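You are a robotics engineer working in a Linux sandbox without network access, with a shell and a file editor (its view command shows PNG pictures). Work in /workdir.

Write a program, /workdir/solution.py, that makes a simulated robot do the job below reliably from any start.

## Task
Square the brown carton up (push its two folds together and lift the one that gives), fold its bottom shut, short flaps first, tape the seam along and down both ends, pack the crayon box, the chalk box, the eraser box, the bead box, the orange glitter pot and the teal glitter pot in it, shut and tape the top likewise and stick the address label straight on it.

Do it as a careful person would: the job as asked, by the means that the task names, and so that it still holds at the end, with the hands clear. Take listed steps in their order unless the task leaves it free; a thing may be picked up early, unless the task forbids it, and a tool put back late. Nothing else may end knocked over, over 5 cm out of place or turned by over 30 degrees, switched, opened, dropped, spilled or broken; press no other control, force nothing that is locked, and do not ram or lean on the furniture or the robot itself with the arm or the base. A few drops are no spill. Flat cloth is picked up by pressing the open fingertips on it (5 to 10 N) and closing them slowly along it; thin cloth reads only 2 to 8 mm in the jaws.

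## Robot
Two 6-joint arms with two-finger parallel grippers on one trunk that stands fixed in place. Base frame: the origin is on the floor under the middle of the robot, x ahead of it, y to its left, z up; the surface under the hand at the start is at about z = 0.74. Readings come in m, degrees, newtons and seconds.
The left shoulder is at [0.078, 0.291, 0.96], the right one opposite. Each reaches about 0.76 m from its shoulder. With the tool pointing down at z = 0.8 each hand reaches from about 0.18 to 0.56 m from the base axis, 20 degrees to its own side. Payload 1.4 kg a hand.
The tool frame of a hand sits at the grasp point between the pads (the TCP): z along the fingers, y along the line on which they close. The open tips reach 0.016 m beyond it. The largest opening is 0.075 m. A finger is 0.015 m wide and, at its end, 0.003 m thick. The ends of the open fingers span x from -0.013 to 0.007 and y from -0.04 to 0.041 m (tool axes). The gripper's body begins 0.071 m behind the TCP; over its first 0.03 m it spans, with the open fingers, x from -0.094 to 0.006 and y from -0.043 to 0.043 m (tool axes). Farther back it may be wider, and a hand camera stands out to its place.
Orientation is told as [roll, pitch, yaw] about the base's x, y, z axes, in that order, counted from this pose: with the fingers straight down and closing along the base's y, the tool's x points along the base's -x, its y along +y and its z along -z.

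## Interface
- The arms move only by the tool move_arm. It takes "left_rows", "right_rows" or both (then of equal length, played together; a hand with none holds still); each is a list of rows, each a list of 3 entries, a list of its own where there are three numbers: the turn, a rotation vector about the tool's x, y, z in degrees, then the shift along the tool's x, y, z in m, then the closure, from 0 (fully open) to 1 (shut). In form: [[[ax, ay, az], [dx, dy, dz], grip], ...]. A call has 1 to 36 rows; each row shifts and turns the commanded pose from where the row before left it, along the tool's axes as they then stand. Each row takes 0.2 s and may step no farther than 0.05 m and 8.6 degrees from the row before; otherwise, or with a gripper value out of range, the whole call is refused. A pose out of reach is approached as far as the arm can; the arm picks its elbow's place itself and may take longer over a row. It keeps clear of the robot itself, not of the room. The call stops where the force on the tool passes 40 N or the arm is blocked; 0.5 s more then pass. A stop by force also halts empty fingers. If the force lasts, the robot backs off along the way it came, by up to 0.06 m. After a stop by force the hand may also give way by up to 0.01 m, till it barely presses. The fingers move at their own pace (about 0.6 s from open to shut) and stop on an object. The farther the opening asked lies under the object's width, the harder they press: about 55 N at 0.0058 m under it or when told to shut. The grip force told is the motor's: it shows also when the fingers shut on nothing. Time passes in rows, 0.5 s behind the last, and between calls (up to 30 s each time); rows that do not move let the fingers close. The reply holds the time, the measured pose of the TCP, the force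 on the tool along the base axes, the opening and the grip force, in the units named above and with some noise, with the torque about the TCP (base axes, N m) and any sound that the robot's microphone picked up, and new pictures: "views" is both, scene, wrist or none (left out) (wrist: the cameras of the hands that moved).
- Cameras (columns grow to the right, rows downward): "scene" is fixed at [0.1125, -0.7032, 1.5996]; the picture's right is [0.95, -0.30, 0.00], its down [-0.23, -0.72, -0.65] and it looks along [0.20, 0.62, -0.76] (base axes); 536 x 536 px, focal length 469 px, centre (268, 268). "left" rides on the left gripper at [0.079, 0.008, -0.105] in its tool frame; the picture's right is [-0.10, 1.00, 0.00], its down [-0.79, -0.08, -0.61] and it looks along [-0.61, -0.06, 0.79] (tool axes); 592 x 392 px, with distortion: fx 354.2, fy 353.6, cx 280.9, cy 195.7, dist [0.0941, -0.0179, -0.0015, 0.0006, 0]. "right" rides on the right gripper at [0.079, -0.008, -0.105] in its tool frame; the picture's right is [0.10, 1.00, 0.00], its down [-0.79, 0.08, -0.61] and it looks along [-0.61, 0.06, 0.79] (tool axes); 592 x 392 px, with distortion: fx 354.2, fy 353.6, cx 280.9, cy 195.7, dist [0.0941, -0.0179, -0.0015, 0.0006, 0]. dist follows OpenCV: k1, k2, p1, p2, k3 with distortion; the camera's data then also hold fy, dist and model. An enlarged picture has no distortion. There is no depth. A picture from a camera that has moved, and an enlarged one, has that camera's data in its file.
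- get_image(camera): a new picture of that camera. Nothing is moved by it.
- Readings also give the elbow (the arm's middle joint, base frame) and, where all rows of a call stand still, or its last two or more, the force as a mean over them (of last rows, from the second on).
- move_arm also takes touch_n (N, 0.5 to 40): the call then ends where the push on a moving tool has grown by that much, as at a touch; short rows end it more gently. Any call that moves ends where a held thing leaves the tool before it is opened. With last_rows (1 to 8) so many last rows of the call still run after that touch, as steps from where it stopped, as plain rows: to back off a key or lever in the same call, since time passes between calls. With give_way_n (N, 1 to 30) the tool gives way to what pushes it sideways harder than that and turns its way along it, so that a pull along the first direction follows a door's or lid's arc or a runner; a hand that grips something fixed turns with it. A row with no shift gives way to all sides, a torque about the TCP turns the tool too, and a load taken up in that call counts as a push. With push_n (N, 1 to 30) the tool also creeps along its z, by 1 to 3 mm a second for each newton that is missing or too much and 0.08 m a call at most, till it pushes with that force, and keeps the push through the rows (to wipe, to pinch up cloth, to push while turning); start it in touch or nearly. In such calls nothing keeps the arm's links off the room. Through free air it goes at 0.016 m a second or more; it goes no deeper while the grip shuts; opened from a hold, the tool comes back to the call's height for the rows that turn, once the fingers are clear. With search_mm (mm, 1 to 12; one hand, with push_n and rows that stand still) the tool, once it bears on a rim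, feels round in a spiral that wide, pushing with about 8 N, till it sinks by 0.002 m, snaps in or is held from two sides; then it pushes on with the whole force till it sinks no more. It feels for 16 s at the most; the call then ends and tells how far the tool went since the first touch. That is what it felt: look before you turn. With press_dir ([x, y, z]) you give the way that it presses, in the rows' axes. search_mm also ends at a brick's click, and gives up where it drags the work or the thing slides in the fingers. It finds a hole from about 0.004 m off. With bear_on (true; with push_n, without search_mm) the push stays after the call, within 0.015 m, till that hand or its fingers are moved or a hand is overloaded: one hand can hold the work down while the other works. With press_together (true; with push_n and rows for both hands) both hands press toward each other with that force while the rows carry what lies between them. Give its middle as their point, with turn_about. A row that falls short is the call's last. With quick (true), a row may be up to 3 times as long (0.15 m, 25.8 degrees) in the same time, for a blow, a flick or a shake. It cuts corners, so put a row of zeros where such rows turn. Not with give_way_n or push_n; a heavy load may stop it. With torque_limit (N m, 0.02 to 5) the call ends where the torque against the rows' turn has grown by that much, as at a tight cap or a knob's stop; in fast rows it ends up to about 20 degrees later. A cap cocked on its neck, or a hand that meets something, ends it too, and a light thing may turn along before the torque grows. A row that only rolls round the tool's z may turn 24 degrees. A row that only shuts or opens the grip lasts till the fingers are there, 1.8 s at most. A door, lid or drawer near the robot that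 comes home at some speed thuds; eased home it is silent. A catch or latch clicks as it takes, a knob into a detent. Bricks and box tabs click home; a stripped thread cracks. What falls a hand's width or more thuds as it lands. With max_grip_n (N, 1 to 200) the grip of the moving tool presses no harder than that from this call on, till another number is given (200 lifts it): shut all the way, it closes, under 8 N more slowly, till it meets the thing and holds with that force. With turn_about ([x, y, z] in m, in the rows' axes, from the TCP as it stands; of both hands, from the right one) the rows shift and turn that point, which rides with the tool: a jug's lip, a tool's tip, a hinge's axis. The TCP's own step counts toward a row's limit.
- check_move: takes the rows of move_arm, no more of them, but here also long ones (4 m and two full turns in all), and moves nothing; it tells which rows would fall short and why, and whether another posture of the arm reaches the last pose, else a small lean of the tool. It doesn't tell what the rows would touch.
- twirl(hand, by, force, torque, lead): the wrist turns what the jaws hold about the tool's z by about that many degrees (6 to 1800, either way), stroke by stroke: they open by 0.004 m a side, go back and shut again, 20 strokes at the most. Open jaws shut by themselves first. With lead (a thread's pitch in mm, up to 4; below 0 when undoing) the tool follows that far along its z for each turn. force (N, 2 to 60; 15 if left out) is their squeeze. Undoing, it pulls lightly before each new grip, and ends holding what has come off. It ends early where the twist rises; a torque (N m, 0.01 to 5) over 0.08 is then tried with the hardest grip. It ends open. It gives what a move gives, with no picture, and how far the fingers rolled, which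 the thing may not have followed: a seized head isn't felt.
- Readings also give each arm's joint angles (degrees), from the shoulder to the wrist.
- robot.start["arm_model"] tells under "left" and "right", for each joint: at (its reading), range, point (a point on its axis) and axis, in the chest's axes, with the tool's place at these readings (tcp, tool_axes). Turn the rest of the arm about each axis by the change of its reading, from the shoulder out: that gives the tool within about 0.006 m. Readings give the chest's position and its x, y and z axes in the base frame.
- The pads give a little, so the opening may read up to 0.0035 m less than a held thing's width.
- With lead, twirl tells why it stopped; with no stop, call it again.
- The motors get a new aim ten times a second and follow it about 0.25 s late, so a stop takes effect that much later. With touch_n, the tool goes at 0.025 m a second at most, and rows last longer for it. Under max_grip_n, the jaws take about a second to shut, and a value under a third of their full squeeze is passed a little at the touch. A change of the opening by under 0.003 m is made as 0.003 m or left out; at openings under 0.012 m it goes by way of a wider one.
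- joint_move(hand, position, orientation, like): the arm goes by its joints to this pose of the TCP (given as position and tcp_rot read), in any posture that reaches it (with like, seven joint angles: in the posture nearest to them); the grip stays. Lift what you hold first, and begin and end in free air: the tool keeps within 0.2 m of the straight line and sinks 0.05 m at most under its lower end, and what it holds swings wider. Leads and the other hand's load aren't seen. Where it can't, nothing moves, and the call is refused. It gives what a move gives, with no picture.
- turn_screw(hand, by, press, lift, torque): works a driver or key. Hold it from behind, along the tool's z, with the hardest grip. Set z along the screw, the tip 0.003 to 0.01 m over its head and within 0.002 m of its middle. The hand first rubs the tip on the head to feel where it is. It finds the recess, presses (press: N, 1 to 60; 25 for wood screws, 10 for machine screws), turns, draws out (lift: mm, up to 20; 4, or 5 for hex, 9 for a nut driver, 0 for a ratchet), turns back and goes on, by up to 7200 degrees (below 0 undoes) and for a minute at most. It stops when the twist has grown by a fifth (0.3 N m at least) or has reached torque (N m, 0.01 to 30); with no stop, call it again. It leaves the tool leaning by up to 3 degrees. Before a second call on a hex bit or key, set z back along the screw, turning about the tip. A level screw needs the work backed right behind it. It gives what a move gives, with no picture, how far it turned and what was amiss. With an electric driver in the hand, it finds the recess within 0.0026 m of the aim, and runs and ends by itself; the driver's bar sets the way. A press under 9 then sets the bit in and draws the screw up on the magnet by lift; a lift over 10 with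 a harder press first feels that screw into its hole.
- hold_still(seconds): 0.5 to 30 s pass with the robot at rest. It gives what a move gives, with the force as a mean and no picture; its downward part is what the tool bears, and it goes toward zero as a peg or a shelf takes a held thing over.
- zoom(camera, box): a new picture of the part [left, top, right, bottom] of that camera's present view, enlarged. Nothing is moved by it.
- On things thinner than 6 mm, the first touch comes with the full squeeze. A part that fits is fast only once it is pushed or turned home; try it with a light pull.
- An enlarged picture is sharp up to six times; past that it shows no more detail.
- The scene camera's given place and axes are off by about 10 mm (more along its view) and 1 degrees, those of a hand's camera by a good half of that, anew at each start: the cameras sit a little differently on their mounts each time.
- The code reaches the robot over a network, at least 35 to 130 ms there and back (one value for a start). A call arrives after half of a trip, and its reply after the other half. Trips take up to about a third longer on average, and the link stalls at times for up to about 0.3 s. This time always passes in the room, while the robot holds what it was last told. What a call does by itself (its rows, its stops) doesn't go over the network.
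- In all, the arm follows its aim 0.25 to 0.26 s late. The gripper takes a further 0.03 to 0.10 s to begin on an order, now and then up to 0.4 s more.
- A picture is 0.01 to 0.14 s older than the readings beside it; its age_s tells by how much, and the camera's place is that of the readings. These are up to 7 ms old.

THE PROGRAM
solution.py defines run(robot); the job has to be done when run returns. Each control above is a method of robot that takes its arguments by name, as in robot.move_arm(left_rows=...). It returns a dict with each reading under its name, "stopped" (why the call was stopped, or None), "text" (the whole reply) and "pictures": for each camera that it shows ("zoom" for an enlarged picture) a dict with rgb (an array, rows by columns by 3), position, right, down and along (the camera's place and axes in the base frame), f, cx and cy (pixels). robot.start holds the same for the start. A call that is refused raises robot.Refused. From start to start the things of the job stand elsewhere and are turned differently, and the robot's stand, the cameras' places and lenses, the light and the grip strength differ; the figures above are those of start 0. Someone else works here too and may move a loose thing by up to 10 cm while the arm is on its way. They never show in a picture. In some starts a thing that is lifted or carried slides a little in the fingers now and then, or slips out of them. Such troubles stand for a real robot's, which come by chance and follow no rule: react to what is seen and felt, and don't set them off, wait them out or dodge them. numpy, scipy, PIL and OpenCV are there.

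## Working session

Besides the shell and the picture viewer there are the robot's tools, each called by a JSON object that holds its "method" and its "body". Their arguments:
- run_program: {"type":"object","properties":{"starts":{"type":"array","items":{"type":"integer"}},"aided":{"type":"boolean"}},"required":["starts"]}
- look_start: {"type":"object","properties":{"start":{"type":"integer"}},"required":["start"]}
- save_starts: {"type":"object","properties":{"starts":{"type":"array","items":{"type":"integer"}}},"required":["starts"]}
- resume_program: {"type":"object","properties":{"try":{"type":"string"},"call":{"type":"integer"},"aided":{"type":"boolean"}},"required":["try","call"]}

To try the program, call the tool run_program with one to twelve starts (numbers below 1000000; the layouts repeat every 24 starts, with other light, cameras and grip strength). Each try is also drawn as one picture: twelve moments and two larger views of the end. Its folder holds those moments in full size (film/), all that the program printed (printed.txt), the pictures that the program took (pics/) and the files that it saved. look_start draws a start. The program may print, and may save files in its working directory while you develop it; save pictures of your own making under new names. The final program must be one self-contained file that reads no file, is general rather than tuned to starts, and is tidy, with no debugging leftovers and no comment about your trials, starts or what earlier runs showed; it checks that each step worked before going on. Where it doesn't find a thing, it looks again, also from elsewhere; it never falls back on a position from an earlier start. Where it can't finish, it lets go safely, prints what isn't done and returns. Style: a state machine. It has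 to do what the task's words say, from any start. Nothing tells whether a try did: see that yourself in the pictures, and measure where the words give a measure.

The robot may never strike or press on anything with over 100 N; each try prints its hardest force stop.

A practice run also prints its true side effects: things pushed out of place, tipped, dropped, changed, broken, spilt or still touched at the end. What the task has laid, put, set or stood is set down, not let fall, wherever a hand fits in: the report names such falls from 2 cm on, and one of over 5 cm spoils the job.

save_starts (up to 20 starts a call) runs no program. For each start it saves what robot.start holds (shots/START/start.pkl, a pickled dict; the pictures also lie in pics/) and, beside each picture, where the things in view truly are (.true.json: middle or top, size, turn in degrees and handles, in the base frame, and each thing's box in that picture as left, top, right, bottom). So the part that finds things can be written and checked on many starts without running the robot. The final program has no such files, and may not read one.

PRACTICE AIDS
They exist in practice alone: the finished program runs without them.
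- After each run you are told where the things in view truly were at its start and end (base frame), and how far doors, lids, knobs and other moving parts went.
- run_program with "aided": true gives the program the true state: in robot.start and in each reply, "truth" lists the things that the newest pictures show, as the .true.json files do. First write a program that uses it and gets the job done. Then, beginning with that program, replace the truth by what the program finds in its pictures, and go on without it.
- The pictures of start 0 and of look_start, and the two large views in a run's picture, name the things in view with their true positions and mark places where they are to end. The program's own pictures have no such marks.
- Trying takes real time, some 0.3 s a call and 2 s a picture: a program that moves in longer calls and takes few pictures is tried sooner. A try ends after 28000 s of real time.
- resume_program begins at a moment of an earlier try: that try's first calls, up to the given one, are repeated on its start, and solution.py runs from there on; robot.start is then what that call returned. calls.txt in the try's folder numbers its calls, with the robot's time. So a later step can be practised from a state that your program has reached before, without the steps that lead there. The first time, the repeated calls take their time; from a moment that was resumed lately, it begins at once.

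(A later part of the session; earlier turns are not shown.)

```bash
cd /workdir && for n in 57 67 49 56; do echo "-- $n"; python3 dev/tp.py 134_start$n | cut -c1-900; done; cat dev/tp.py
```

```text
-- 57
== tape #294 t530 wall 699  *RIP  -121,-42 f3,0 t13>(-118,-50)  -118,-42 f5,0 t15>(-117,-45)  -118,-31 f5,0 t17>(-116,-35)  *RIP  -118,-22 f5,0 t12>(-115,-14)  -118,-15 f5,0 t11>(-114,-13)  -114,-11 f4,0 t13>(-114,-14)  -114,-8 f4,0 t15>(-115,-11)  -115,-5 f4,0 t12>(-110,-1)  *RIP  -110,1 f4,-1 t-6>(-78,5)  *RIP  -74,12 f0,-6 t0>(-55,5)  -56,12 f0,-6 t0>(-61,5)  -38,12 f0,-6 t0>(-52,6)  *RIP  -20,12 f0,-6 t0>(-23,6)  *RIP  10,12 f0,-6 t0>(9,7)  *RIP  45,12 f0,-6 t0>(45,7)  *RIP  75,12 f0,-6 t0>(75,8)  *RIP  99,12 f0,-6 t0>(99,8)  105,5 f0,-3 t0>(116,-18)  *RIP  116,-18 f-9,0 t1>(112,-20)  *RIP  116,-30 f-9,0 t-1>(112,-26)  116,-42 f-9,0 t-3>(111,-39)  *SNAP  116,-42 f-7,0 t-3>(111,-42)  116,-42 f-7,0 t-4>(118,-41)

== tape #377 t691 wall 926  *RIP  -121,-42 f3,0 t12>(-118,-49)  -118,-42 f5,0 t13>(-118,-44)  *RIP  -118,-31 f5,0 t16>(-115,-35)  -118,-22 f5,0 t16>(-114,-22)  -118,-15 f5,0 t15>(-114,-13)  *RIP  -114,-11 f4,0 t16>(-114,-13)  -114,-8 f4,0 t15>(-116,-7)  -116,-5 f4,0 t8>(-107,6)  *RIP  -107,8 f4,-1 t-8>(-52,8)  *RIP  -48,12 f0,-6 t0>(-41,9)  -39,12 f0,-6 t0>(-41,10)  -29,12 f0,-6 t0>(-38,10)  *RIP  -20,12 f0,-6 t0>(-27,10)  *RIP  10,12 f0,-6 t0>(10,10)  *RIP  45,12 f0,-6 t0>(46,11)  *RIP  75,12 f0,-6 t0>(74,12)  *RIP  99,12 f0,-6 t0>(99,12)  105,9 f0,-3 t0>(114,2)  115,-5 f-3,-1 t-4>(113,2)  114,-4 f-3,-1 t-8>(113,3)  114,-4 f-3,-1 t-11>(113,3)  114,-4 f-3,-1 t-9>(118,-7)  *RIP  118,-15 f-9,0 t-4>(113,-23)  118,-30 f-9,0 t-1>(113,-34)  *RIP  118,-42 f-9,0 t-1>(113,-42)  *SNAP  118,-42 f-7,0 t0>(112,-45)  118,-42 f-7,0 t1>(118,-43)

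-- 67
== tape #348 t608 wall 793  *RIP  -121,-42 f3,0 t9>(-118,-44)  -118,-42 f5,0 t11>(-119,-46)  *RIP  -118,-31 f5,0 t16>(-116,-40)  -118,-22 f5,0 t19>(-116,-26)  *RIP  -118,-15 f5,0 t19>(-115,-15)  -115,-11 f4,0 t20>(-115,-12)  -115,-8 f4,0 t17>(-116,-4)  -116,-5 f4,0 t16>(-115,-2)  *RIP  -116,-2 f4,0 t11>(-105,7)  *RIP  -105,9 f4,-1 t-10>(-50,8)  *RIP  -46,12 f0,-6 t0>(-40,7)  -37,12 f0,-6 t0>(-40,7)  -29,12 f0,-6 t0>(-36,7)  *RIP  -20,12 f0,-6 t0>(-27,7)  *RIP  10,12 f0,-6 t0>(10,8)  *RIP  45,12 f0,-6 t0>(45,8)  *RIP  75,12 f0,-6 t0>(75,9)  *RIP  99,12 f0,-6 t0>(98,9)  105,7 f0,-3 t0>(111,6)  116,0 f-1,-3 t4>(119,-20)  *RIP  119,-20 f-9,0 t3>(111,-20)  *RIP  119,-30 f-9,0 t0>(110,-24)  119,-42 f-9,0 t-3>(111,-37)  *SNAP  119,-42 f-7,0 t-3>(109,-43)  119,-42 f-7,0 t-4>(115,-41)

-- 49
== tape #302 t542 wall 725  *RIP  -121,-42 f3,0 t9>(-113,-44)  -113,-42 f5,0 t8>(-112,-40)  -113,-31 f5,0 t12>(-110,-38)  -113,-22 f5,0 t14>(-109,-24)  *RIP  -113,-15 f5,0 t15>(-109,-17)  -109,-11 f4,0 t16>(-109,-12)  -109,-8 f4,0 t16>(-110,-8)  -110,-5 f4,0 t14>(-109,-2)  -110,-2 f4,0 t8>(-72,8)  *RIP  -68,12 f0,-6 t0>(-54,6)  -52,12 f0,-6 t0>(-55,6)  -36,12 f0,-6 t0>(-48,6)  *RIP  -20,12 f0,-6 t0>(-26,6)  *SNAP

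== tape #448 t853 wall 1118  *RIP  -121,-42 f3,0 t9>(-115,-44)  -115,-42 f5,0 t8>(-113,-40)  -115,-31 f5,0 t13>(-111,-39)  -115,-22 f5,0 t12>(-109,-22)  -115,-15 f5,0 t13>(-108,-16)  *RIP  -108,-11 f4,0 t14>(-109,-12)  -109,-8 f4,0 t14>(-109,-9)  -109,-5 f4,0 t13>(-109,-3)  *RIP  -109,-2 f4,0 t11>(-107,1)  -109,1 f4,0 t11>(-106,1)  -109,4 f4,0 t11>(-103,5)  -103,8 f4,-1 t-6>(-52,8)  *SNAP, RIP  -48,12 f0,-6 t0>(-36,6)  -38,12 f0,-6 t0>(-36,6)  -29,12 f0,-6 t0>(-35,6)  *RIP  -20,12 f0,-6 t0>(-27,6)  *RIP  10,12 f0,-6 t0>(8,6)  *RIP  45,12 f0,-6 t0>(42,6)  *RIP  75,12 f0,-6 t0>(73,6)  *RIP  99,12 f0,-6 t0>(96,7)  103,4 f0,-3 t0>(107,5)  114,3 f0,-3 t0>(122,-16)  *RIP  122,-16 f-9,0 t2>(116,-20)  *RIP  122,-30 f-9,0 t1>(116,-28)  122,-42 f-9,0 t0>(116,-42)  *SNAP  122,-42 f-7,0 t0>(115,-41)  122,-42 f-7,0 t-1>(121,-40)

-- 56
== tape #253 t468 wall 638  *RIP  -121,-42 f3,0 t8>(-119,-43)  -119,-42 f5,0 t10>(-119,-44)  -119,-31 f5,0 t15>(-117,-40)  -119,-22 f5,0 t16>(-115,-23)  *RIP  -119,-15 f5,0 t16>(-114,-16)  -114,-11 f4,0 t19>(-113,-16)  -113,-8 f4,0 t19>(-114,-8)  -114,-5 f4,0 t17>(-112,-2)  -114,-2 f4,0 t12>(-68,7)  *SNAP, RIP  -64,12 f0,-6 t0>(-54,5)  -50,12 f0,-6 t0>(-56,6)  *RIP  -35,12 f0,-6 t0>(-44,6)  *RIP  -20,12 f0,-6 t0>(-23,6)  *RIP  10,12 f0,-6 t0>(9,7)  *RIP  45,12 f0,-6 t0>(46,8)  *RIP  75,12 f0,-6 t0>(74,9)  *RIP  99,12 f0,-6 t0>(101,9)  107,7 f0,-3 t0>(116,-11)  *RIP  116,-15 f-9,0 t0>(113,-16)  *RIP  116,-30 f-9,0 t-3>(112,-25)  116,-42 f-9,0 t-4>(112,-40)  *RIP, SNAP  116,-42 f-7,0 t-3>(112,-43)  116,-42 f-7,0 t-3>(117,-42)

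== tape #336 t624 wall 851  *RIP  -121,-42 f3,0 t13>(-119,-50)  -119,-42 f5,0 t15>(-118,-45)  *RIP  -119,-31 f5,0 t15>(-116,-31)  -119,-22 f5,0 t15>(-114,-22)  *RIP  -119,-15 f5,0 t12>(-113,-9)  -113,-11 f4,0 t12>(-114,-12)  -114,-8 f4,0 t14>(-114,-12)  -114,-5 f4,0 t15>(-114,-7)  -114,-2 f4,0 t18>(-114,-6)  *RIP  -114,1 f4,0 t14>(-81,8)  *RIP  -77,12 f0,-6 t0>(-62,7)  -58,12 f0,-6 t0>(-66,7)  -39,12 f0,-6 t0>(-51,7)  *RIP  -20,12 f0,-6 t0>(-21,8)  *RIP  10,12 f0,-6 t0>(10,8)  *RIP  45,12 f0,-6 t0>(44,9)  *RIP  75,12 f0,-6 t0>(76,10)  *RIP  99,12 f0,-6 t0>(97,11)  104,9 f0,-3 t0>(112,3)  113,-4 f-3,-2 t4>(116,-12)  *RIP  116,-15 f-9,0 t2>(114,-11)  *RIP  116,-30 f-9,0 t-1>(113,-25)  *RIP  116,-42 f-9,0 t-2>(112,-41)  *SNAP  116,-42 f-7,0 t-2>(112,-42)  116,-42 f-7,0 t-3>(117,-41)

import re,sys
# dev/tp.py RUNDIR [n-th taping ...]: one line per taping: call goal(z,pushx,pushz)>roller
out=[];cur=None
for l in open('runs/%s/log.txt'%sys.argv[1]):
    if l.startswith('== tape'): cur=[l.strip()]; out.append(cur)
    elif l.startswith('=='): cur=None
    elif cur is not None:
        m=re.match(r'  #(\d+) \((.*?)\) \((.*?)\) trim \((.*?)\)',l)
        if m: g=m[2].split(','); r=m[3].split(','); t=m[4].split(','); cur.append('%s,%s f%s,%s t%s>(%s,%s)'%(g[0],g[1],g[3],g[4],t[2],r[0],r[2]))
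        elif 'heard' in l: cur.append('*'+l.split('heard:')[1].strip().upper())
for k,c in enumerate(out):
    if len(sys.argv)<3 or str(k) in sys.argv[2:]: print('  '.join(c)); print()
```

```bash
cd /workdir && python3 dev/mont.py tmp/m.png 4 .75 runs/134_start57/s*tape_right.jpg runs/134_start67/s*tape_right.jpg runs/134_start53/s*tape_right.jpg runs/134_start56/s*tape_right.jpg; W=200 dev/r.sh 134_start49 322 364 | grep -v "trim\|heard"
```

```text
#337 begun l (-64,2,58) e(7,-4,9) r3 f(1,1,-15) w69 | r (-15,29,251) e(3,0,-7) r2 f(-1,-1,-3) w22 T(474,-34,861) -47  Kb:90 Fb:90 Lb:90
  attitude left (-6,-6,-6,-6,-6,-6,-6) (31,26,-91)
#338 t596 trouble l (429,19,950) e(0,-3,0) r(-1,-1,0) f(-6,6,4) w69 F3 L(-10,-9,10) | r (485,-4,1112) e(2,-2,-7) r(-1,0,0) f(-1,0,-3) w22 F6 L(-10,9,-10)
   #339 trouble T(474,-34,861) -46  Kb:90 Fb:90 Lb:90 Rb:90
TROUBLE tape the left arm cannot reach @tape:2946>hold_down:1855>put_finger:2084>approach:914>travel:888
   #347 gun (268,-465) 52 o0.84 c1.40 s0.29 err (1,4) 2
== review #352 t624 wall 837
   #361 carton (470,-34,861) -46 th90 (9,64,90,27) o0.91 c1.58 s2.76 |  Kb:90 Fb:90 Lb:90
== centre #361 t644 wall 879
  attitudes (18,18,18) (-15,-85,-50) (-15,-85,-50)
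  attitudes (24,22,21) (66,56,-50) (66,56,-50)
  slide 3 of 3 (-50,80,-15,-50,-80,-15) (131,128,126)
```

View /workdir/tmp/m.png

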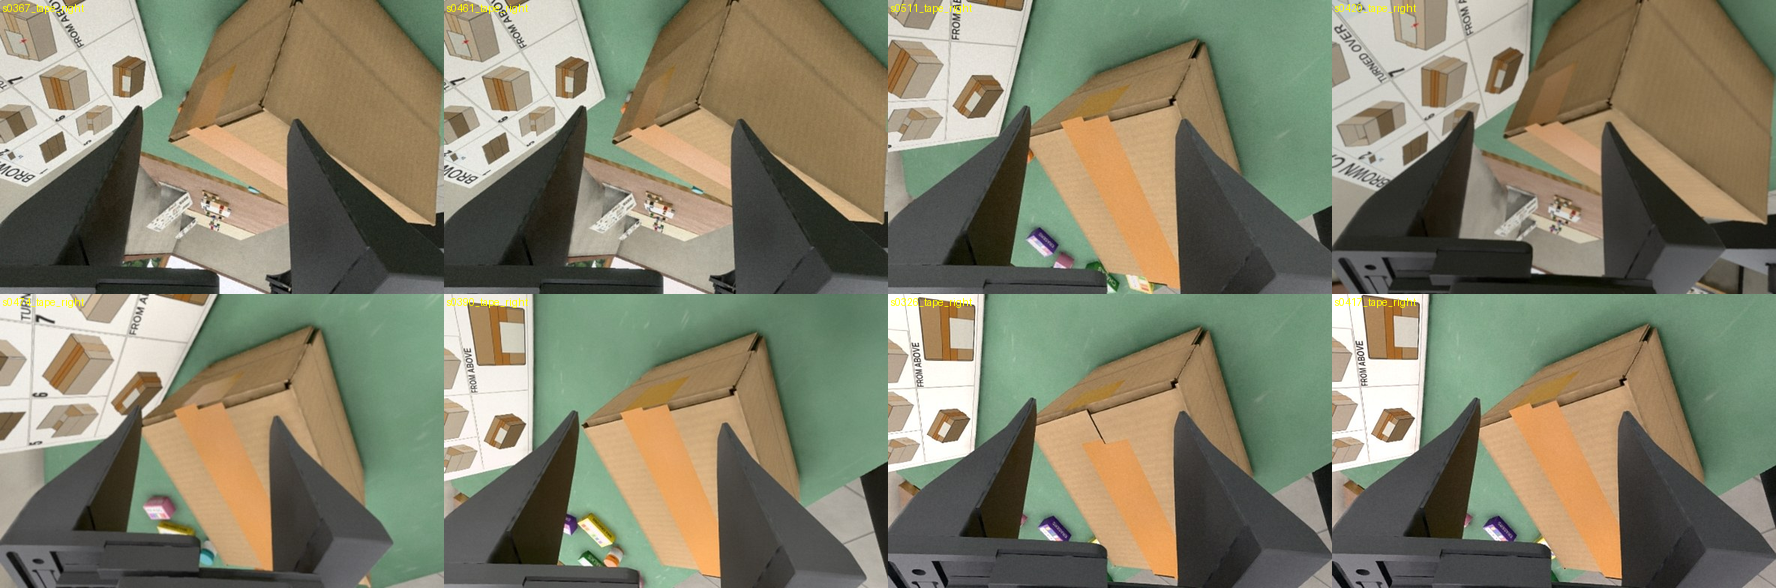

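```bash
cd /workdir && for n in 48 49 53 56 57 59 65 67; do echo -n "$n: "; grep -E "^#[0-9]+ (near|fork|toe|foot|68|on|out|pinned|leaned|both|begun|held|cut) " runs/134_start$n/log.txt | sed -E 's/^#[0-9]+ ([a-z0-9]+) .* T\(([0-9]+),(-?[0-9]+),[0-9]+\) (-?[0-9]+).*/\1:\2,\3,\4/' | grep -v "^#" | sed -n '/near/,/cut/p' | head -13 | tr '\n' ' '; echo; done; cd dev; cat > t.py <<'E'
from data import *
from off import _unpack
for f in sorted(glob.glob('/workdir/runs/134_start*/d*tape_[lr]*.pkl')):
    c,d=load(f); C=_unpack(d['carton']); end=-1 if 'left' in f else 1
    pts=C.pose@vec(*[(end*END,y,HINGE_HEIGHT[LEFT]-z) for y in np.linspace(-.012,.012,5) for z in (.012,.017,.022)])
    col,seen=c.colours(pts+vec(-.052,0,.052)[:,None,None]*C.pose.R[:,1]); L=np.log(col+1); F=np.stack([L[...,1]-L[...,0],L[...,2]-L[...,0],L[...,0]],-1)
    m=[np.median(F[k][seen[k]],0) if seen[k].any() else np.full(3,np.nan) for k in range(3)]
    print(f[23:42], ints(100*np.nan_to_num(m[1]-m[0])), ints(100*np.nan_to_num(m[1]-m[2])), 'view %.2f'%(end*unit(c.pose.p-pts.mean(0))@C.pose.R[:,0]), end=' || ' if end<0 else '\n')
E
python3 t.py
```

```text
48: near:444,-50,-42 fork:457,-60,-42 toe:467,-61,-37 foot:467,-61,-37 
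49: near:478,-39,-45 fork:478,-40,-45 toe:478,-40,-45 foot:478,-40,-45 68:477,-37,-46 on:476,-36,-45 out:476,-36,-45 pinned:476,-36,-46 leaned:475,-36,-46 both:476,-36,-46 begun:474,-34,-47 near:473,-49,-35 fork:473,-49,-35 
53: near:472,-56,-41 fork:475,-59,-40 toe:476,-58,-40 foot:476,-58,-40 68:476,-60,-40 on:476,-59,-39 out:475,-60,-39 pinned:476,-59,-39 leaned:476,-62,-39 both:477,-61,-39 begun:472,-61,-41 held:472,-61,-41 cut:475,-64,-39 
56: near:468,-53,-38 fork:472,-56,-38 toe:473,-54,-38 foot:473,-54,-38 68:473,-55,-38 on:473,-54,-38 out:473,-54,-38 pinned:474,-52,-38 leaned:473,-55,-37 both:473,-54,-37 begun:472,-52,-37 held:471,-53,-36 cut:472,-54,-36 
57: near:477,-62,-35 fork:479,-64,-34 toe:480,-60,-33 foot:481,-60,-33 68:478,-61,-33 on:477,-60,-33 out:477,-60,-33 pinned:477,-59,-33 leaned:477,-60,-33 both:477,-60,-33 both:478,-58,-34 begun:475,-57,-34 held:475,-57,-33 
59: near:471,-47,-40 fork:475,-53,-38 toe:476,-48,-38 foot:476,-48,-38 68:483,-46,-39 on:483,-45,-38 out:483,-45,-39 pinned:483,-44,-38 leaned:481,-46,-39 both:481,-46,-38 begun:481,-45,-38 held:480,-45,-38 cut:481,-47,-38 
65: near:476,-42,-41 fork:484,-48,-41 toe:485,-47,-41 foot:484,-48,-41 68:485,-49,-41 on:484,-47,-41 out:484,-47,-41 pinned:484,-47,-41 leaned:480,-50,-42 both:481,-49,-42 begun:480,-47,-43 held:479,-47,-42 cut:483,-50,-40 
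67: near:473,-50,-40 fork:478,-54,-39 toe:479,-50,-39 foot:479,-51,-39 68:481,-52,-38 on:481,-50,-38 out:481,-50,-38 pinned:481,-50,-38 leaned:481,-51,-38 both:481,-50,-38 begun:479,-50,-38 held:479,-50,-37 cut:483,-53,-35 
49/d0434_tape_left. (-2,-9,-9) (-1,-2,-4) view 0.80 || 49/d0438_tape_right (-4,-34,5) (-5,-35,11) view 0.20
49/d0525_tape_left. (-19,-139,-4) (-17,-131,4) view 0.81 || 49/d0529_tape_right (-3,-33,5) (-3,-31,14) view 0.19
53/d0386_tape_left. (-19,-145,7) (-17,-137,13) view 0.81 || 53/d0390_tape_right (-8,-58,5) (-9,-59,6) view 0.25
56/d0322_tape_left. (-19,-131,9) (-20,-128,14) view 0.80 || 56/d0326_tape_right (-7,-48,2) (-8,-51,3) view 0.21
56/d0413_tape_left. (-21,-139,2) (-20,-131,12) view 0.80 || 56/d0417_tape_right (-5,-46,5) (-7,-48,7) view 0.20
57/d0363_tape_left. (-22,-153,-4) (-22,-149,2) view 0.81 || 57/d0367_tape_right (-9,-18,10) (-9,-13,26) view 0.33
57/d0457_tape_left. (-21,-144,-2) (-20,-145,-8) view 0.83 || 57/d0461_tape_right (-8,-14,3) (-7,-9,17) view 0.28
57/d0507_tape_left. (-19,-141,1) (-19,-132,10) view 0.82 || 57/d0511_tape_right (-7,-46,1) (-8,-47,8) view 0.25
59/d0341_tape_left. (-22,-139,6) (-20,-134,12) view 0.80 || 59/d0345_tape_right (-14,-56,9) (-15,-59,9) view 0.36
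65/d0346_tape_left. (-20,-145,10) (-19,-142,14) view 0.82 || 65/d0350_tape_right (-15,-71,7) (-16,-73,9) view 0.41
67/d0416_tape_left. (-20,-150,6) (-17,-141,15) view 0.80 || 67/d0420_tape_right (-9,-12,8) (-6,-2,28) view 0.35
67/d0470_tape_left. (-20,-153,7) (-17,-144,16) view 0.80 || 67/d0474_tape_right (1,10,18) (3,18,37) view 0.20
```

```bash
cd /workdir && cat src/g6_label.py src/g4_turn.py; W=200 dev/r.sh 134_start59 350 382 | grep -v "clamp\|^#.*trouble"; W=200 dev/r.sh 134_start65 351 427 | grep -v "clamp\|^#.*trouble"
```

```text
# ---------------------------------------------------------------- the label
#
# The label's frame: x from the end that stands out of the feeder to the other, z up.

LABEL = vec(.114, .076)
LABEL_HEIGHT, FREE_LENGTH = TABLE + .075, .101
LAYING = (48, 38, 28, 18, 10)


def feeder_under(label):
    return block(label, (-.033, -.06, -.075), (.085, .06, -.001))


def put_finger(body, hand, points, carton, force, partners):
    """Press shut fingertips on the lid at the first of these points; give tool axes that suit them all."""
    arm = body.arms[hand]
    R = body.attitude(hand, [points[0] + .03 * Z, *points[::-1]], [TABLE_TOP] + body.surroundings,
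                      [[carton.hull]] * (len(points) + 1), partners)
    if arm.force.any():
        body.move(**{hand: [FREE, arm.aimed.shifted(.04 * Z)]}, speed=.08)
    body.approach(hand, tip_at(points[0] + .025 * Z, R), 1, 0)
    body.move(**{hand: [tip_at(points[0], R), -force * Z]}, speed=.05)
    return R


class Labelling:
    """The right hand pinches the label's free end, draws it off, and lays it from its other end on.

    The pinch has a bearing in the label's plane and one or the other finger on top. The hand cannot be
    held level, so the held end is pitched and twisted, at the feeder and over the lid, as far as needed."""

    def __init__(self, body, label, carton):
        self.body, self.label, self.carton = body, label, carton
        others = [TABLE_TOP] + [thing for name, thing in body.things.items() if name not in ("carton", "feeder")]
        at_feeder = [(pitch, twist) for pitch in (0, 10, 20, 30, 40) for twist in (0, 10, 20, 30, 38)]
        at_lid = [(turn, pitch, twist) for turn in (0, 180) for pitch in (20, 30, 40) for twist in (0, 10, 20, 28)]
        steep, plans = ATTITUDES[ATTITUDES[:, 2, 2] < -.6][::2], []
        for pinch in [(bearing, flip) for bearing in range(-100, 101, 10) for flip in (1, -1)]:
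            picks = body.easiest("right", [self.drawing(pinch, *bend) for bend in at_feeder], others + [carton.hull],
                                 width=.02, touched=[feeder_under(label)])
            lays = body.easiest("right", [[self.choose(pinch, *bend).pose(LAYING[0], .012), self.pose(LAYING[-1]), self.off(.03)]
                                          for bend in at_lid], others + [feeder_under(label)], width=.01,
                                touched=[carton.hull])
            pick_costs = crowding(picks[:, None], 14) + [.01 * pitch ** 2 + .02 * twist ** 2 for pitch, twist in at_feeder]
            lay_costs = crowding(lays[:, None], 14) + [.005 * pitch ** 2 + .1 * twist ** 2 for _, pitch, twist in at_lid]
            pick, lay = pick_costs.argmin(), lay_costs.argmin()
            if min(picks[pick], lays[lay]) > -3:
                self.choose(pinch, *at_lid[lay])
                pin = body.ease("left", tip_at(self.pin, steep), width=0, touched=[carton.hull],
                                partner=body.right.angles(self.pose(LAYING[-1]))).max()
                plans.append((pick_costs[pick] + lay_costs[lay] + crowding(vec(pin), 16), pinch, at_feeder[pick], at_lid[lay]))
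        if not plans:
            raise Trouble("the label is out of reach")
        _, pinch, pick, lay = min(plans)
        log("  label", min(plans))
        self.way = self.drawing(pinch, *pick)
        self.choose(pinch, *lay)

    @staticmethod
    def holding(point, pinch, pitch, twist):
        """The hand in the label's axes, with the middle of the held end at a point."""
        bearing, flip = pinch
        R = rot(Y, pitch) @ rot(X, -np.sign(bearing) * twist) @ rot(Z, bearing) @ axes(X, y=flip * Z)
        return tip_at(point - .021 * np.clip(bearing / 40, -1, 1) * Y, R)

    def drawing(self, pinch, pitch, twist):
        """The hand before the label, on it, and drawing it out and up."""
        on = self.holding(-.045 * X, pinch, pitch, twist)
        return [self.label @ on.shifted(by) for by in
                (-.03 * unit(on.R[:, 2] * vec(1, 1, 0)), 0, vec(-.02, 0, .015), vec(-.005, 0, .11))]

    def choose(self, pinch, turn, pitch, twist):
        self.hold = pinch, pitch, twist
        self.place = self.aim = self.carton.pose @ level(0, -.028, HINGE_HEIGHT[LEFT] + SKIN, turn)
        return self

    @property
    def pin(self):
        return self.place @ vec(.032, 0, .001) + .012 * self.carton.pose.R[:, 1]

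    def pose(self, slope, above=0.0):
        """The hand while the label slopes down to its place on the lid."""
        pinch, pitch, twist = self.hold
        held = vec(LABEL[0] / 2 - FREE_LENGTH * cos(slope), 0, FREE_LENGTH * sin(slope) + above + .0003 * twist)
        return self.aim @ self.holding(held, pinch, max(pitch, slope - 18), twist)

    def off(self, distance):
        """The hand when it has slid so far off the laid label."""
        pose = self.pose(LAYING[-1])
        return pose.shifted(distance * (unit(-pose.R[:, 2] * vec(1, 1, 0) - self.place.R[:, 0]) + .27 * Z))

    def take(self):
        body = self.body
        before, on, *drawn = self.way
        body.approach("right", before, closure(.03), 0)
        body.move(right=on, speed=.05)
        body.settle("right")
        body.move(right=[1] * 4)
        body.move(right=drawn, speed=.04)
        body.right.carry(self.holding(np.zeros(3), self.hold[0], 0, 0).inverse(), vec((.04, 0, -.02, .045), (.08, 0, -.045, .045)))

    def bring(self):
        self.body.travel("right", self.pose(LAYING[0], .05), pace=.7)
        self.body.right.carry()
        self.lower()

    def lower(self):
        """Until the far end just lies on the lid, where it does not stick yet."""
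        self.body.move(right=self.pose(LAYING[0], .012), speed=.08)
        self.body.settle("right")
        self.body.move(right=[self.pose(slope) for slope in LAYING[:3]], speed=.04)
        self.body.settle("right", tries=1)

    def correct(self, seen):
        """Lift it off again and lay it so that what is seen comes to its place."""
        self.body.move(right=self.pose(LAYING[1], .012), speed=.04)
        self.aim = self.place @ seen.inverse() @ self.aim
        self.lower()

    def stick(self):
        body = self.body
        body.move(right=[self.pose(slope) for slope in LAYING[3:]], speed=.04)
        put_finger(body, "left", [self.pin], self.carton, 7, [body.right.q])
        body.move(right=[closure(.016)] * 3)
        body.move(right=self.off(.045), speed=.04)
        body.move(left=[FREE, body.left.aimed.shifted(.04 * Z)], speed=.08)
        body.park("left", "right")

    def smooth(self):
        """The left hand holds the carton while the right one strokes the label down, from the middle line out."""
        body = self.body
        strokes = [[self.place @ vec(x, y, .001) for x in (.048, -.08)] for y in (0, -.025, .025)]
        ends = [point for stroke in strokes for point in stroke]
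        put_finger(body, "left", [self.carton.pose @ vec(0, .055, HINGE_HEIGHT[LEFT] + SKIN)], self.carton, 10,
                   body.right.angles(stack([tip_at(point, pointing(60, 25)) for point in ends])))
        R = put_finger(body, "right", ends, self.carton, 6, [body.left.q])
        for k, (start, end) in enumerate(strokes):
            if k:
                body.move(right=[tip_at(start + .015 * Z, R), tip_at(start, R), -6 * Z], speed=.08)
            body.move(right=(tip_at(end, R), 2 * unit(end - start) - 6 * Z), speed=.06); log("   stroke", ints(1000 * self.place.local(body.right.tip)))
            body.move(right=(tip_at(end + .015 * Z, R), FREE), speed=.08)
        body.move(left=[FREE, body.left.aimed.shifted(.04 * Z)], speed=.08)


# ---------------------------------------------------------------- tipping the carton over

AXLE = vec(-.06, 0, -.008)


def postures(carton):
    """The carton with its bottom taped: on its open flaps, on its end and on its bottom."""
    x, y, yaw = *carton.pose.p[:2], heading(carton.pose.R[:, 1]) - 90
    on_end = level(x, y, TABLE + LONG / 2 + SKIN, yaw) @ Pose(np.zeros(3), rot(Y, -90))
    return standing(x, y, yaw, upper=SHUT), Carton(on_end, 90.0, OPEN, SHUT), standing(x, y, yaw, lower=SHUT)


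def tip_over(body, carton):
    """Two fingertips on the long walls make an axle. Lifted by it the carton swings onto its end."""
    ground = level(*carton.pose.p[:2], TABLE, carton.pose.yaw)
    inward, start = ground.R[:, 1], ground.local(carton.pose @ AXLE)
    top = vec(-.015, 0, np.linalg.norm(carton.pose.local(corners_of(carton.hull))[:, ::2] - AXLE[::2], axis=1).max() + .035)
    end = vec(0, 0, LONG / 2 - AXLE[0] + .002)
    axles = ground @ np.vstack([np.linspace(start, top, 9), np.linspace(top, end, 6)])
    sweep = block(ground, (-.3, -SHORT / 2 - SKIN, 0), (.2, SHORT / 2 + SKIN, .3))
    ways, keys = {}, [0, 8, 9, 14]
    for hand in HANDS:
        points = axles + SIDE[hand] * (SHORT / 2 + SKIN + .001) * inward
        rooms = body.rooms(hand, points[keys], [TABLE_TOP] + body.surroundings, [[sweep]] * len(keys))
        turning = Slerp(keys, Rotation.from_matrix(smoothest(rooms - 6)))
        ways[hand] = [tip_at(point, turning(k).as_matrix()) for k, point in enumerate(points)]
        body.approach(hand, ways[hand][0].shifted(.022 * SIDE[hand] * inward), 1, 0)
    body.move(ways["left"][0], ways["right"][0], speed=.04)
    body.clamp(ways["left"], ways["right"], 12)
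    body.move(*([FREE, body.arms[hand].aimed.shifted(.025 * SIDE[hand] * inward)] for hand in HANDS), speed=.06)
   #355 carton (473,-47,861) -37 th90 (90,90,90,90) o0.90 c1.50 s2.89 |  Kb:90 Fb:90 Lb:90 Rb:90
   #355 carton (493,-65,849) -34 th90 (0,0,0,0) o0.85 c0.99 s2.89 |  Kb:90 Fb:90 Lb:90 Rb:90
   #355 carton (473,-47,861) -37 th90 (90,90,90,90) o0.90 c1.50 s2.88 |  Kb:90 Fb:90 Lb:90 Rb:90
   #355 carton (492,-65,849) -34 th90 (0,0,0,0) o0.86 c1.16 s2.89 |  Kb:90 Fb:90 Lb:90 Rb:90
   #356 trouble  
TROUBLE turn the carton is not as expected @turn:2965>posture:2623
== turn #358 t655 wall 901
   #367 carton (472,-47,861) -37 th90 (90,90,90,90) o0.90 c1.49 s2.89 |  Kb:90 Fb:90 Lb:90 Rb:90
   #367 carton (492,-64,849) -34 th90 (0,0,0,0) o0.84 c0.99 s2.89 |  Kb:90 Fb:90 Lb:90 Rb:90
   #367 carton (473,-47,861) -37 th90 (90,90,90,90) o0.90 c1.50 s2.89 |  Kb:90 Fb:90 Lb:90 Rb:90
   #367 carton (491,-64,849) -33 th90 (0,0,0,0) o0.86 c1.14 s2.89 |  Kb:90 Fb:90 Lb:90 Rb:90
   #368 trouble  
TROUBLE turn the carton is not as expected @turn:2965>posture:2623
== turn #370 t700 wall 964
   #379 carton (472,-47,861) -37 th90 (90,90,90,90) o0.91 c1.54 s2.89 |  Kb:90 Fb:90 Lb:90 Rb:90
   #379 carton (493,-64,849) -33 th90 (0,0,0,0) o0.86 c1.01 s2.90 |  Kb:90 Fb:90 Lb:90 Rb:90
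   #379 carton (473,-47,861) -38 th90 (90,90,90,90) o0.91 c1.52 s2.89 |  Kb:90 Fb:90 Lb:90 Rb:90
   #379 carton (493,-66,849) -33 th90 (0,0,0,0) o0.87 c1.18 s2.89 |  Kb:90 Fb:90 Lb:90 Rb:90
   #380 trouble  
TROUBLE turn the carton is not as expected @turn:2965>posture:2623
== turn #382 t746 wall 1035
end #382 t746 wall 1035 ['pack the crayon box', 'pack the chalk box', 'pack the eraser box', 'pack the bead box', 'pack the orange glitter pot', 'pack the teal glitter pot', 'fold the top shut and tap

== turn #351 t647 wall 857
   #360 carton (481,-52,861) -41 th90 (90,90,90,90) o0.96 c1.55 s2.89 |  Kb:90 Fb:90 Lb:90 Rb:90
   #360 carton (494,-59,849) -41 th90 (0,0,0,0) o0.88 c1.10 s2.89 |  Kb:90 Fb:90 Lb:90 Rb:90
  tape on lid 1.0
  attitudes (11,12,12,12) (-15,-85,-50) (17,-94,-31)
  attitudes (19,19,19,19) (57,48,-67) (57,48,-67)
== turn #385 t724 wall 936
   #394 carton (481,-52,861) -48 th90 (90,90,90,90) o0.86 c1.09 s2.91 |  Kb:90 Fb:90 Lb:90
   #394 carton (492,-61,849) -46 th90 (0,0,0,0) o0.94 c1.55 s2.91 |  Kb:90 Fb:90 Lb:90
   #394 carton (479,-52,861) -49 th90 (90,90,90,90) o0.86 c1.12 s2.90 |  Kb:90 Fb:90 Lb:90
   #394 carton (492,-62,849) -46 th90 (0,0,0,0) o0.93 c1.53 s2.91 |  Kb:90 Fb:90 Lb:90
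   #395 trouble  
TROUBLE turn the carton is not as expected @turn:2965>posture:2623
== turn #397 t771 wall 1000
   #406 carton (482,-53,861) -48 th90 (90,90,90,90) o0.86 c1.10 s2.91 |  Kb:90 Fb:90 Lb:90
   #406 carton (491,-62,849) -47 th90 (0,0,0,0) o0.94 c1.55 s2.91 |  Kb:90 Fb:90 Lb:90
  tape on lid 0.0
  stand (15, 0, 1, -45, np.float64(-0.020000000443862114)) 15
#412 pinched r (477,-17,973) e(-1,2,0) r1 f(3,0,0) w3 T(497,-60,854) -45 tilt80  Kb:90 Lb:90
#414 stood r (108,16,69) e(-1,-5,1) r1 f(1,2,0) w2 T(468,-48,789) -39  Kb:90 Lb:90
== turn #418 t835 wall 1082
   #427 carton (471,-45,861) -41 th90 (90,90,90,90) o0.95 c1.56 s2.84 |  Fb:90 Lb:90
   #427 carton (497,-61,849) -36 th90 (0,0,0,0) o0.86 c1.12 s2.89 |  Fb:90 Lb:90
  tape on lid 0.1
== centre #427 t854 wall 1112
== pack #427 t854 wall 1112
  grip crayon box True Grip(turn=0, along=np.float64(0.026), height=np.float64(0.0106), tilt=42, skew=-24, lean=-12) 12
  grip crayon box True Grip(turn=0, along=np.float64(0.026), height=np.float64(0.0106), tilt=42, skew=-24, lean=-12) 12
```

```bash
cd /workdir && python3 - <<'E'
exec(open('dev/ed.py').read())
sub('b_arm','''    """Degrees left to the nearest joint stop, to a straight elbow or to a locked wrist."""
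    q = np.asarray(q)
    stops = np.minimum(q - LIMITS[:, 0], LIMITS[:, 1] - q).min(-1)
    return np.minimum(stops, np.minimum((q[..., 2] - 24) / 2, 78 - np.abs(q[..., 4] - 90)))
''','''    """Degrees left to the nearest joint stop, to a straight or folded elbow or to a locked wrist."""
    q = np.asarray(q)
    stops = np.minimum(q - LIMITS[:, 0], LIMITS[:, 1] - q).min(-1)
    return np.min([stops, (q[..., 2] - 24) / 2, 162 - q[..., 2], 78 - np.abs(q[..., 4] - 90)], 0)
''')
E
cat src/*.py > tmp/lib.py; cd dev; sed -n 1,60p dry.py; grep -h "^#\|^  *#" /dev/null; python3 - <<'E'
import re,glob,numpy as np,sys
sys.path.insert(0,'.')
from off import *
b=fake_body()
for h in HANDS: print(h, ints(b.arms[h].angles(PARK[h])))
E
```

```text
"""kinematic dry run: python3 dev/dry.py [-v] layouts..."""
import sys,time,traceback
from off import *
import lib
VERB='-v' in sys.argv
LINES=[]
def _log(*a):
    LINES.append(' '.join(map(str,a)))
    if VERB: print(*a)
lib.log=_log
for n in ('seen','tape_views','inside_view','label_view'): setattr(lib,n,lambda *a,**k: None)
LAY=pickle.load(open('/workdir/tmp/layouts.pkl','rb'))
class Refused(Exception): pass
FakeRobot.Refused=Refused; FakeRobot.calls=0
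W={}
def src():
    f=[f for f in traceback.extract_stack() if f.filename.endswith('lib.py') and f.name not in ('move','follow','travel','approach','park','bear','settle','step','leave')][-1]; return f.name+':'+f.line[:70]
def play(self,paths,**o):
    job=W['job']; n=max(len(p) for p in paths.values()); W['t']+=.2*n+.6
    for h,path in paths.items():
        a=self.arms[h]; q=np.array([r[0] for r in path])
        skip=W.get('target'); things={k:v for k,v in self.things.items() if k not in('carton',skip) and not(k=='gun' and h=='right')}
        if 'gun' in self.things and h=='left': things['gun']=self.things['gun']
        m,r=a.balls(q)
        for k,t in things.items():
            d=(distance_to(t,m)-r).min()
            if d<.004 and not(k=='feeder' and job.state=='label' and d>-.004): W['hits'].setdefault((job.end,src(),h,k),[]).append(d)
        rj=room_in_joints(q).min()
        if rj<1: W['hits'].setdefault((job.end,src(),h,'joints'),[]).append(rj/1000)
        d=min((distance_to(b,m[:,4:])-np.minimum(r[4:],.022)).min() for b in (STAND,MAST))
        if d<-.003: W['hits'].setdefault((job.end,src(),h,'stand'),[]).append(d)
        was=a.grip; a.q=a.aim=q[-1]; a.grip=path[-1][1]; a.force=path[-1][2]
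        a.width=max(WIDEST*(1-a.grip),W['width'][h])
        if was==1 and a.grip<1: W['width'][h]=0
    g=self.clearance('left',self.left.q[None],[],self.right.q)[0]
    if g<-.003: W['hits'].setdefault((job.end,src(),'arms'),[]).append(g)
    return True
Body.play=play; Body.regain=lambda s,h: None; Body.wait=lambda s,t: None; Body.picture=lambda s,*a,**k: None; Body.look=lambda s,*a,**k: None; Body.overview=lambda s: None
def wrapf(name,pre):
    f=getattr(lib,name)
    def g(*a,**k): pre(*a,**k); return f(*a,**k)
    setattr(lib,name,g)
wrapf('take_gun',lambda *a: W['width'].update(right=.021))
def prepick(body,name,place,grip): W['width']['left']=section(GOODS[name],grip._replace(skew=0)); W['target']=name
wrapf('pick',prepick)
lib.dbg=lib.arms=lambda *a,**k: None
_stand=StandingUp.stand
def stand(s): s.arm.grip=min(s.arm.grip,.99); W['width'][s.hand]=.003; _log('  stand room',s.hand,round(s.room)); _stand(s); W['width'][s.hand]=0
StandingUp.stand=stand
_lf=Folding.left_flap
def lf(s):
    b=s.body; b.left.grip=min(b.left.grip,.99); W['width']['left']=.003; _lf(s)
Folding.left_flap=lf
def glance(self,guess,hand,**d): self.body.things['carton']=guess; return guess
Eyes.glance=glance
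def posture(self,guess): self.body.park(*HANDS); self.body.things['carton']=guess; return guess
Eyes.posture=posture; Eyes.tape_missing=lambda s,c: False; Eyes.in_carton=lambda *a: True; Eyes.label=lambda s,p,slope=0: p
lib.where=lambda e: '@'+' > '.join(f.line[:60] for f in traceback.extract_tb(e.__traceback__)[1:-1]) if isinstance(e,Trouble) else traceback.format_exc(); lib.keep=lib.dump=lambda *a,**k: None
_begin=Taping.begin
def begin(s):
left (-54,19,89,70,90,-14)
right (-76,17,91,70,90,-14)
```

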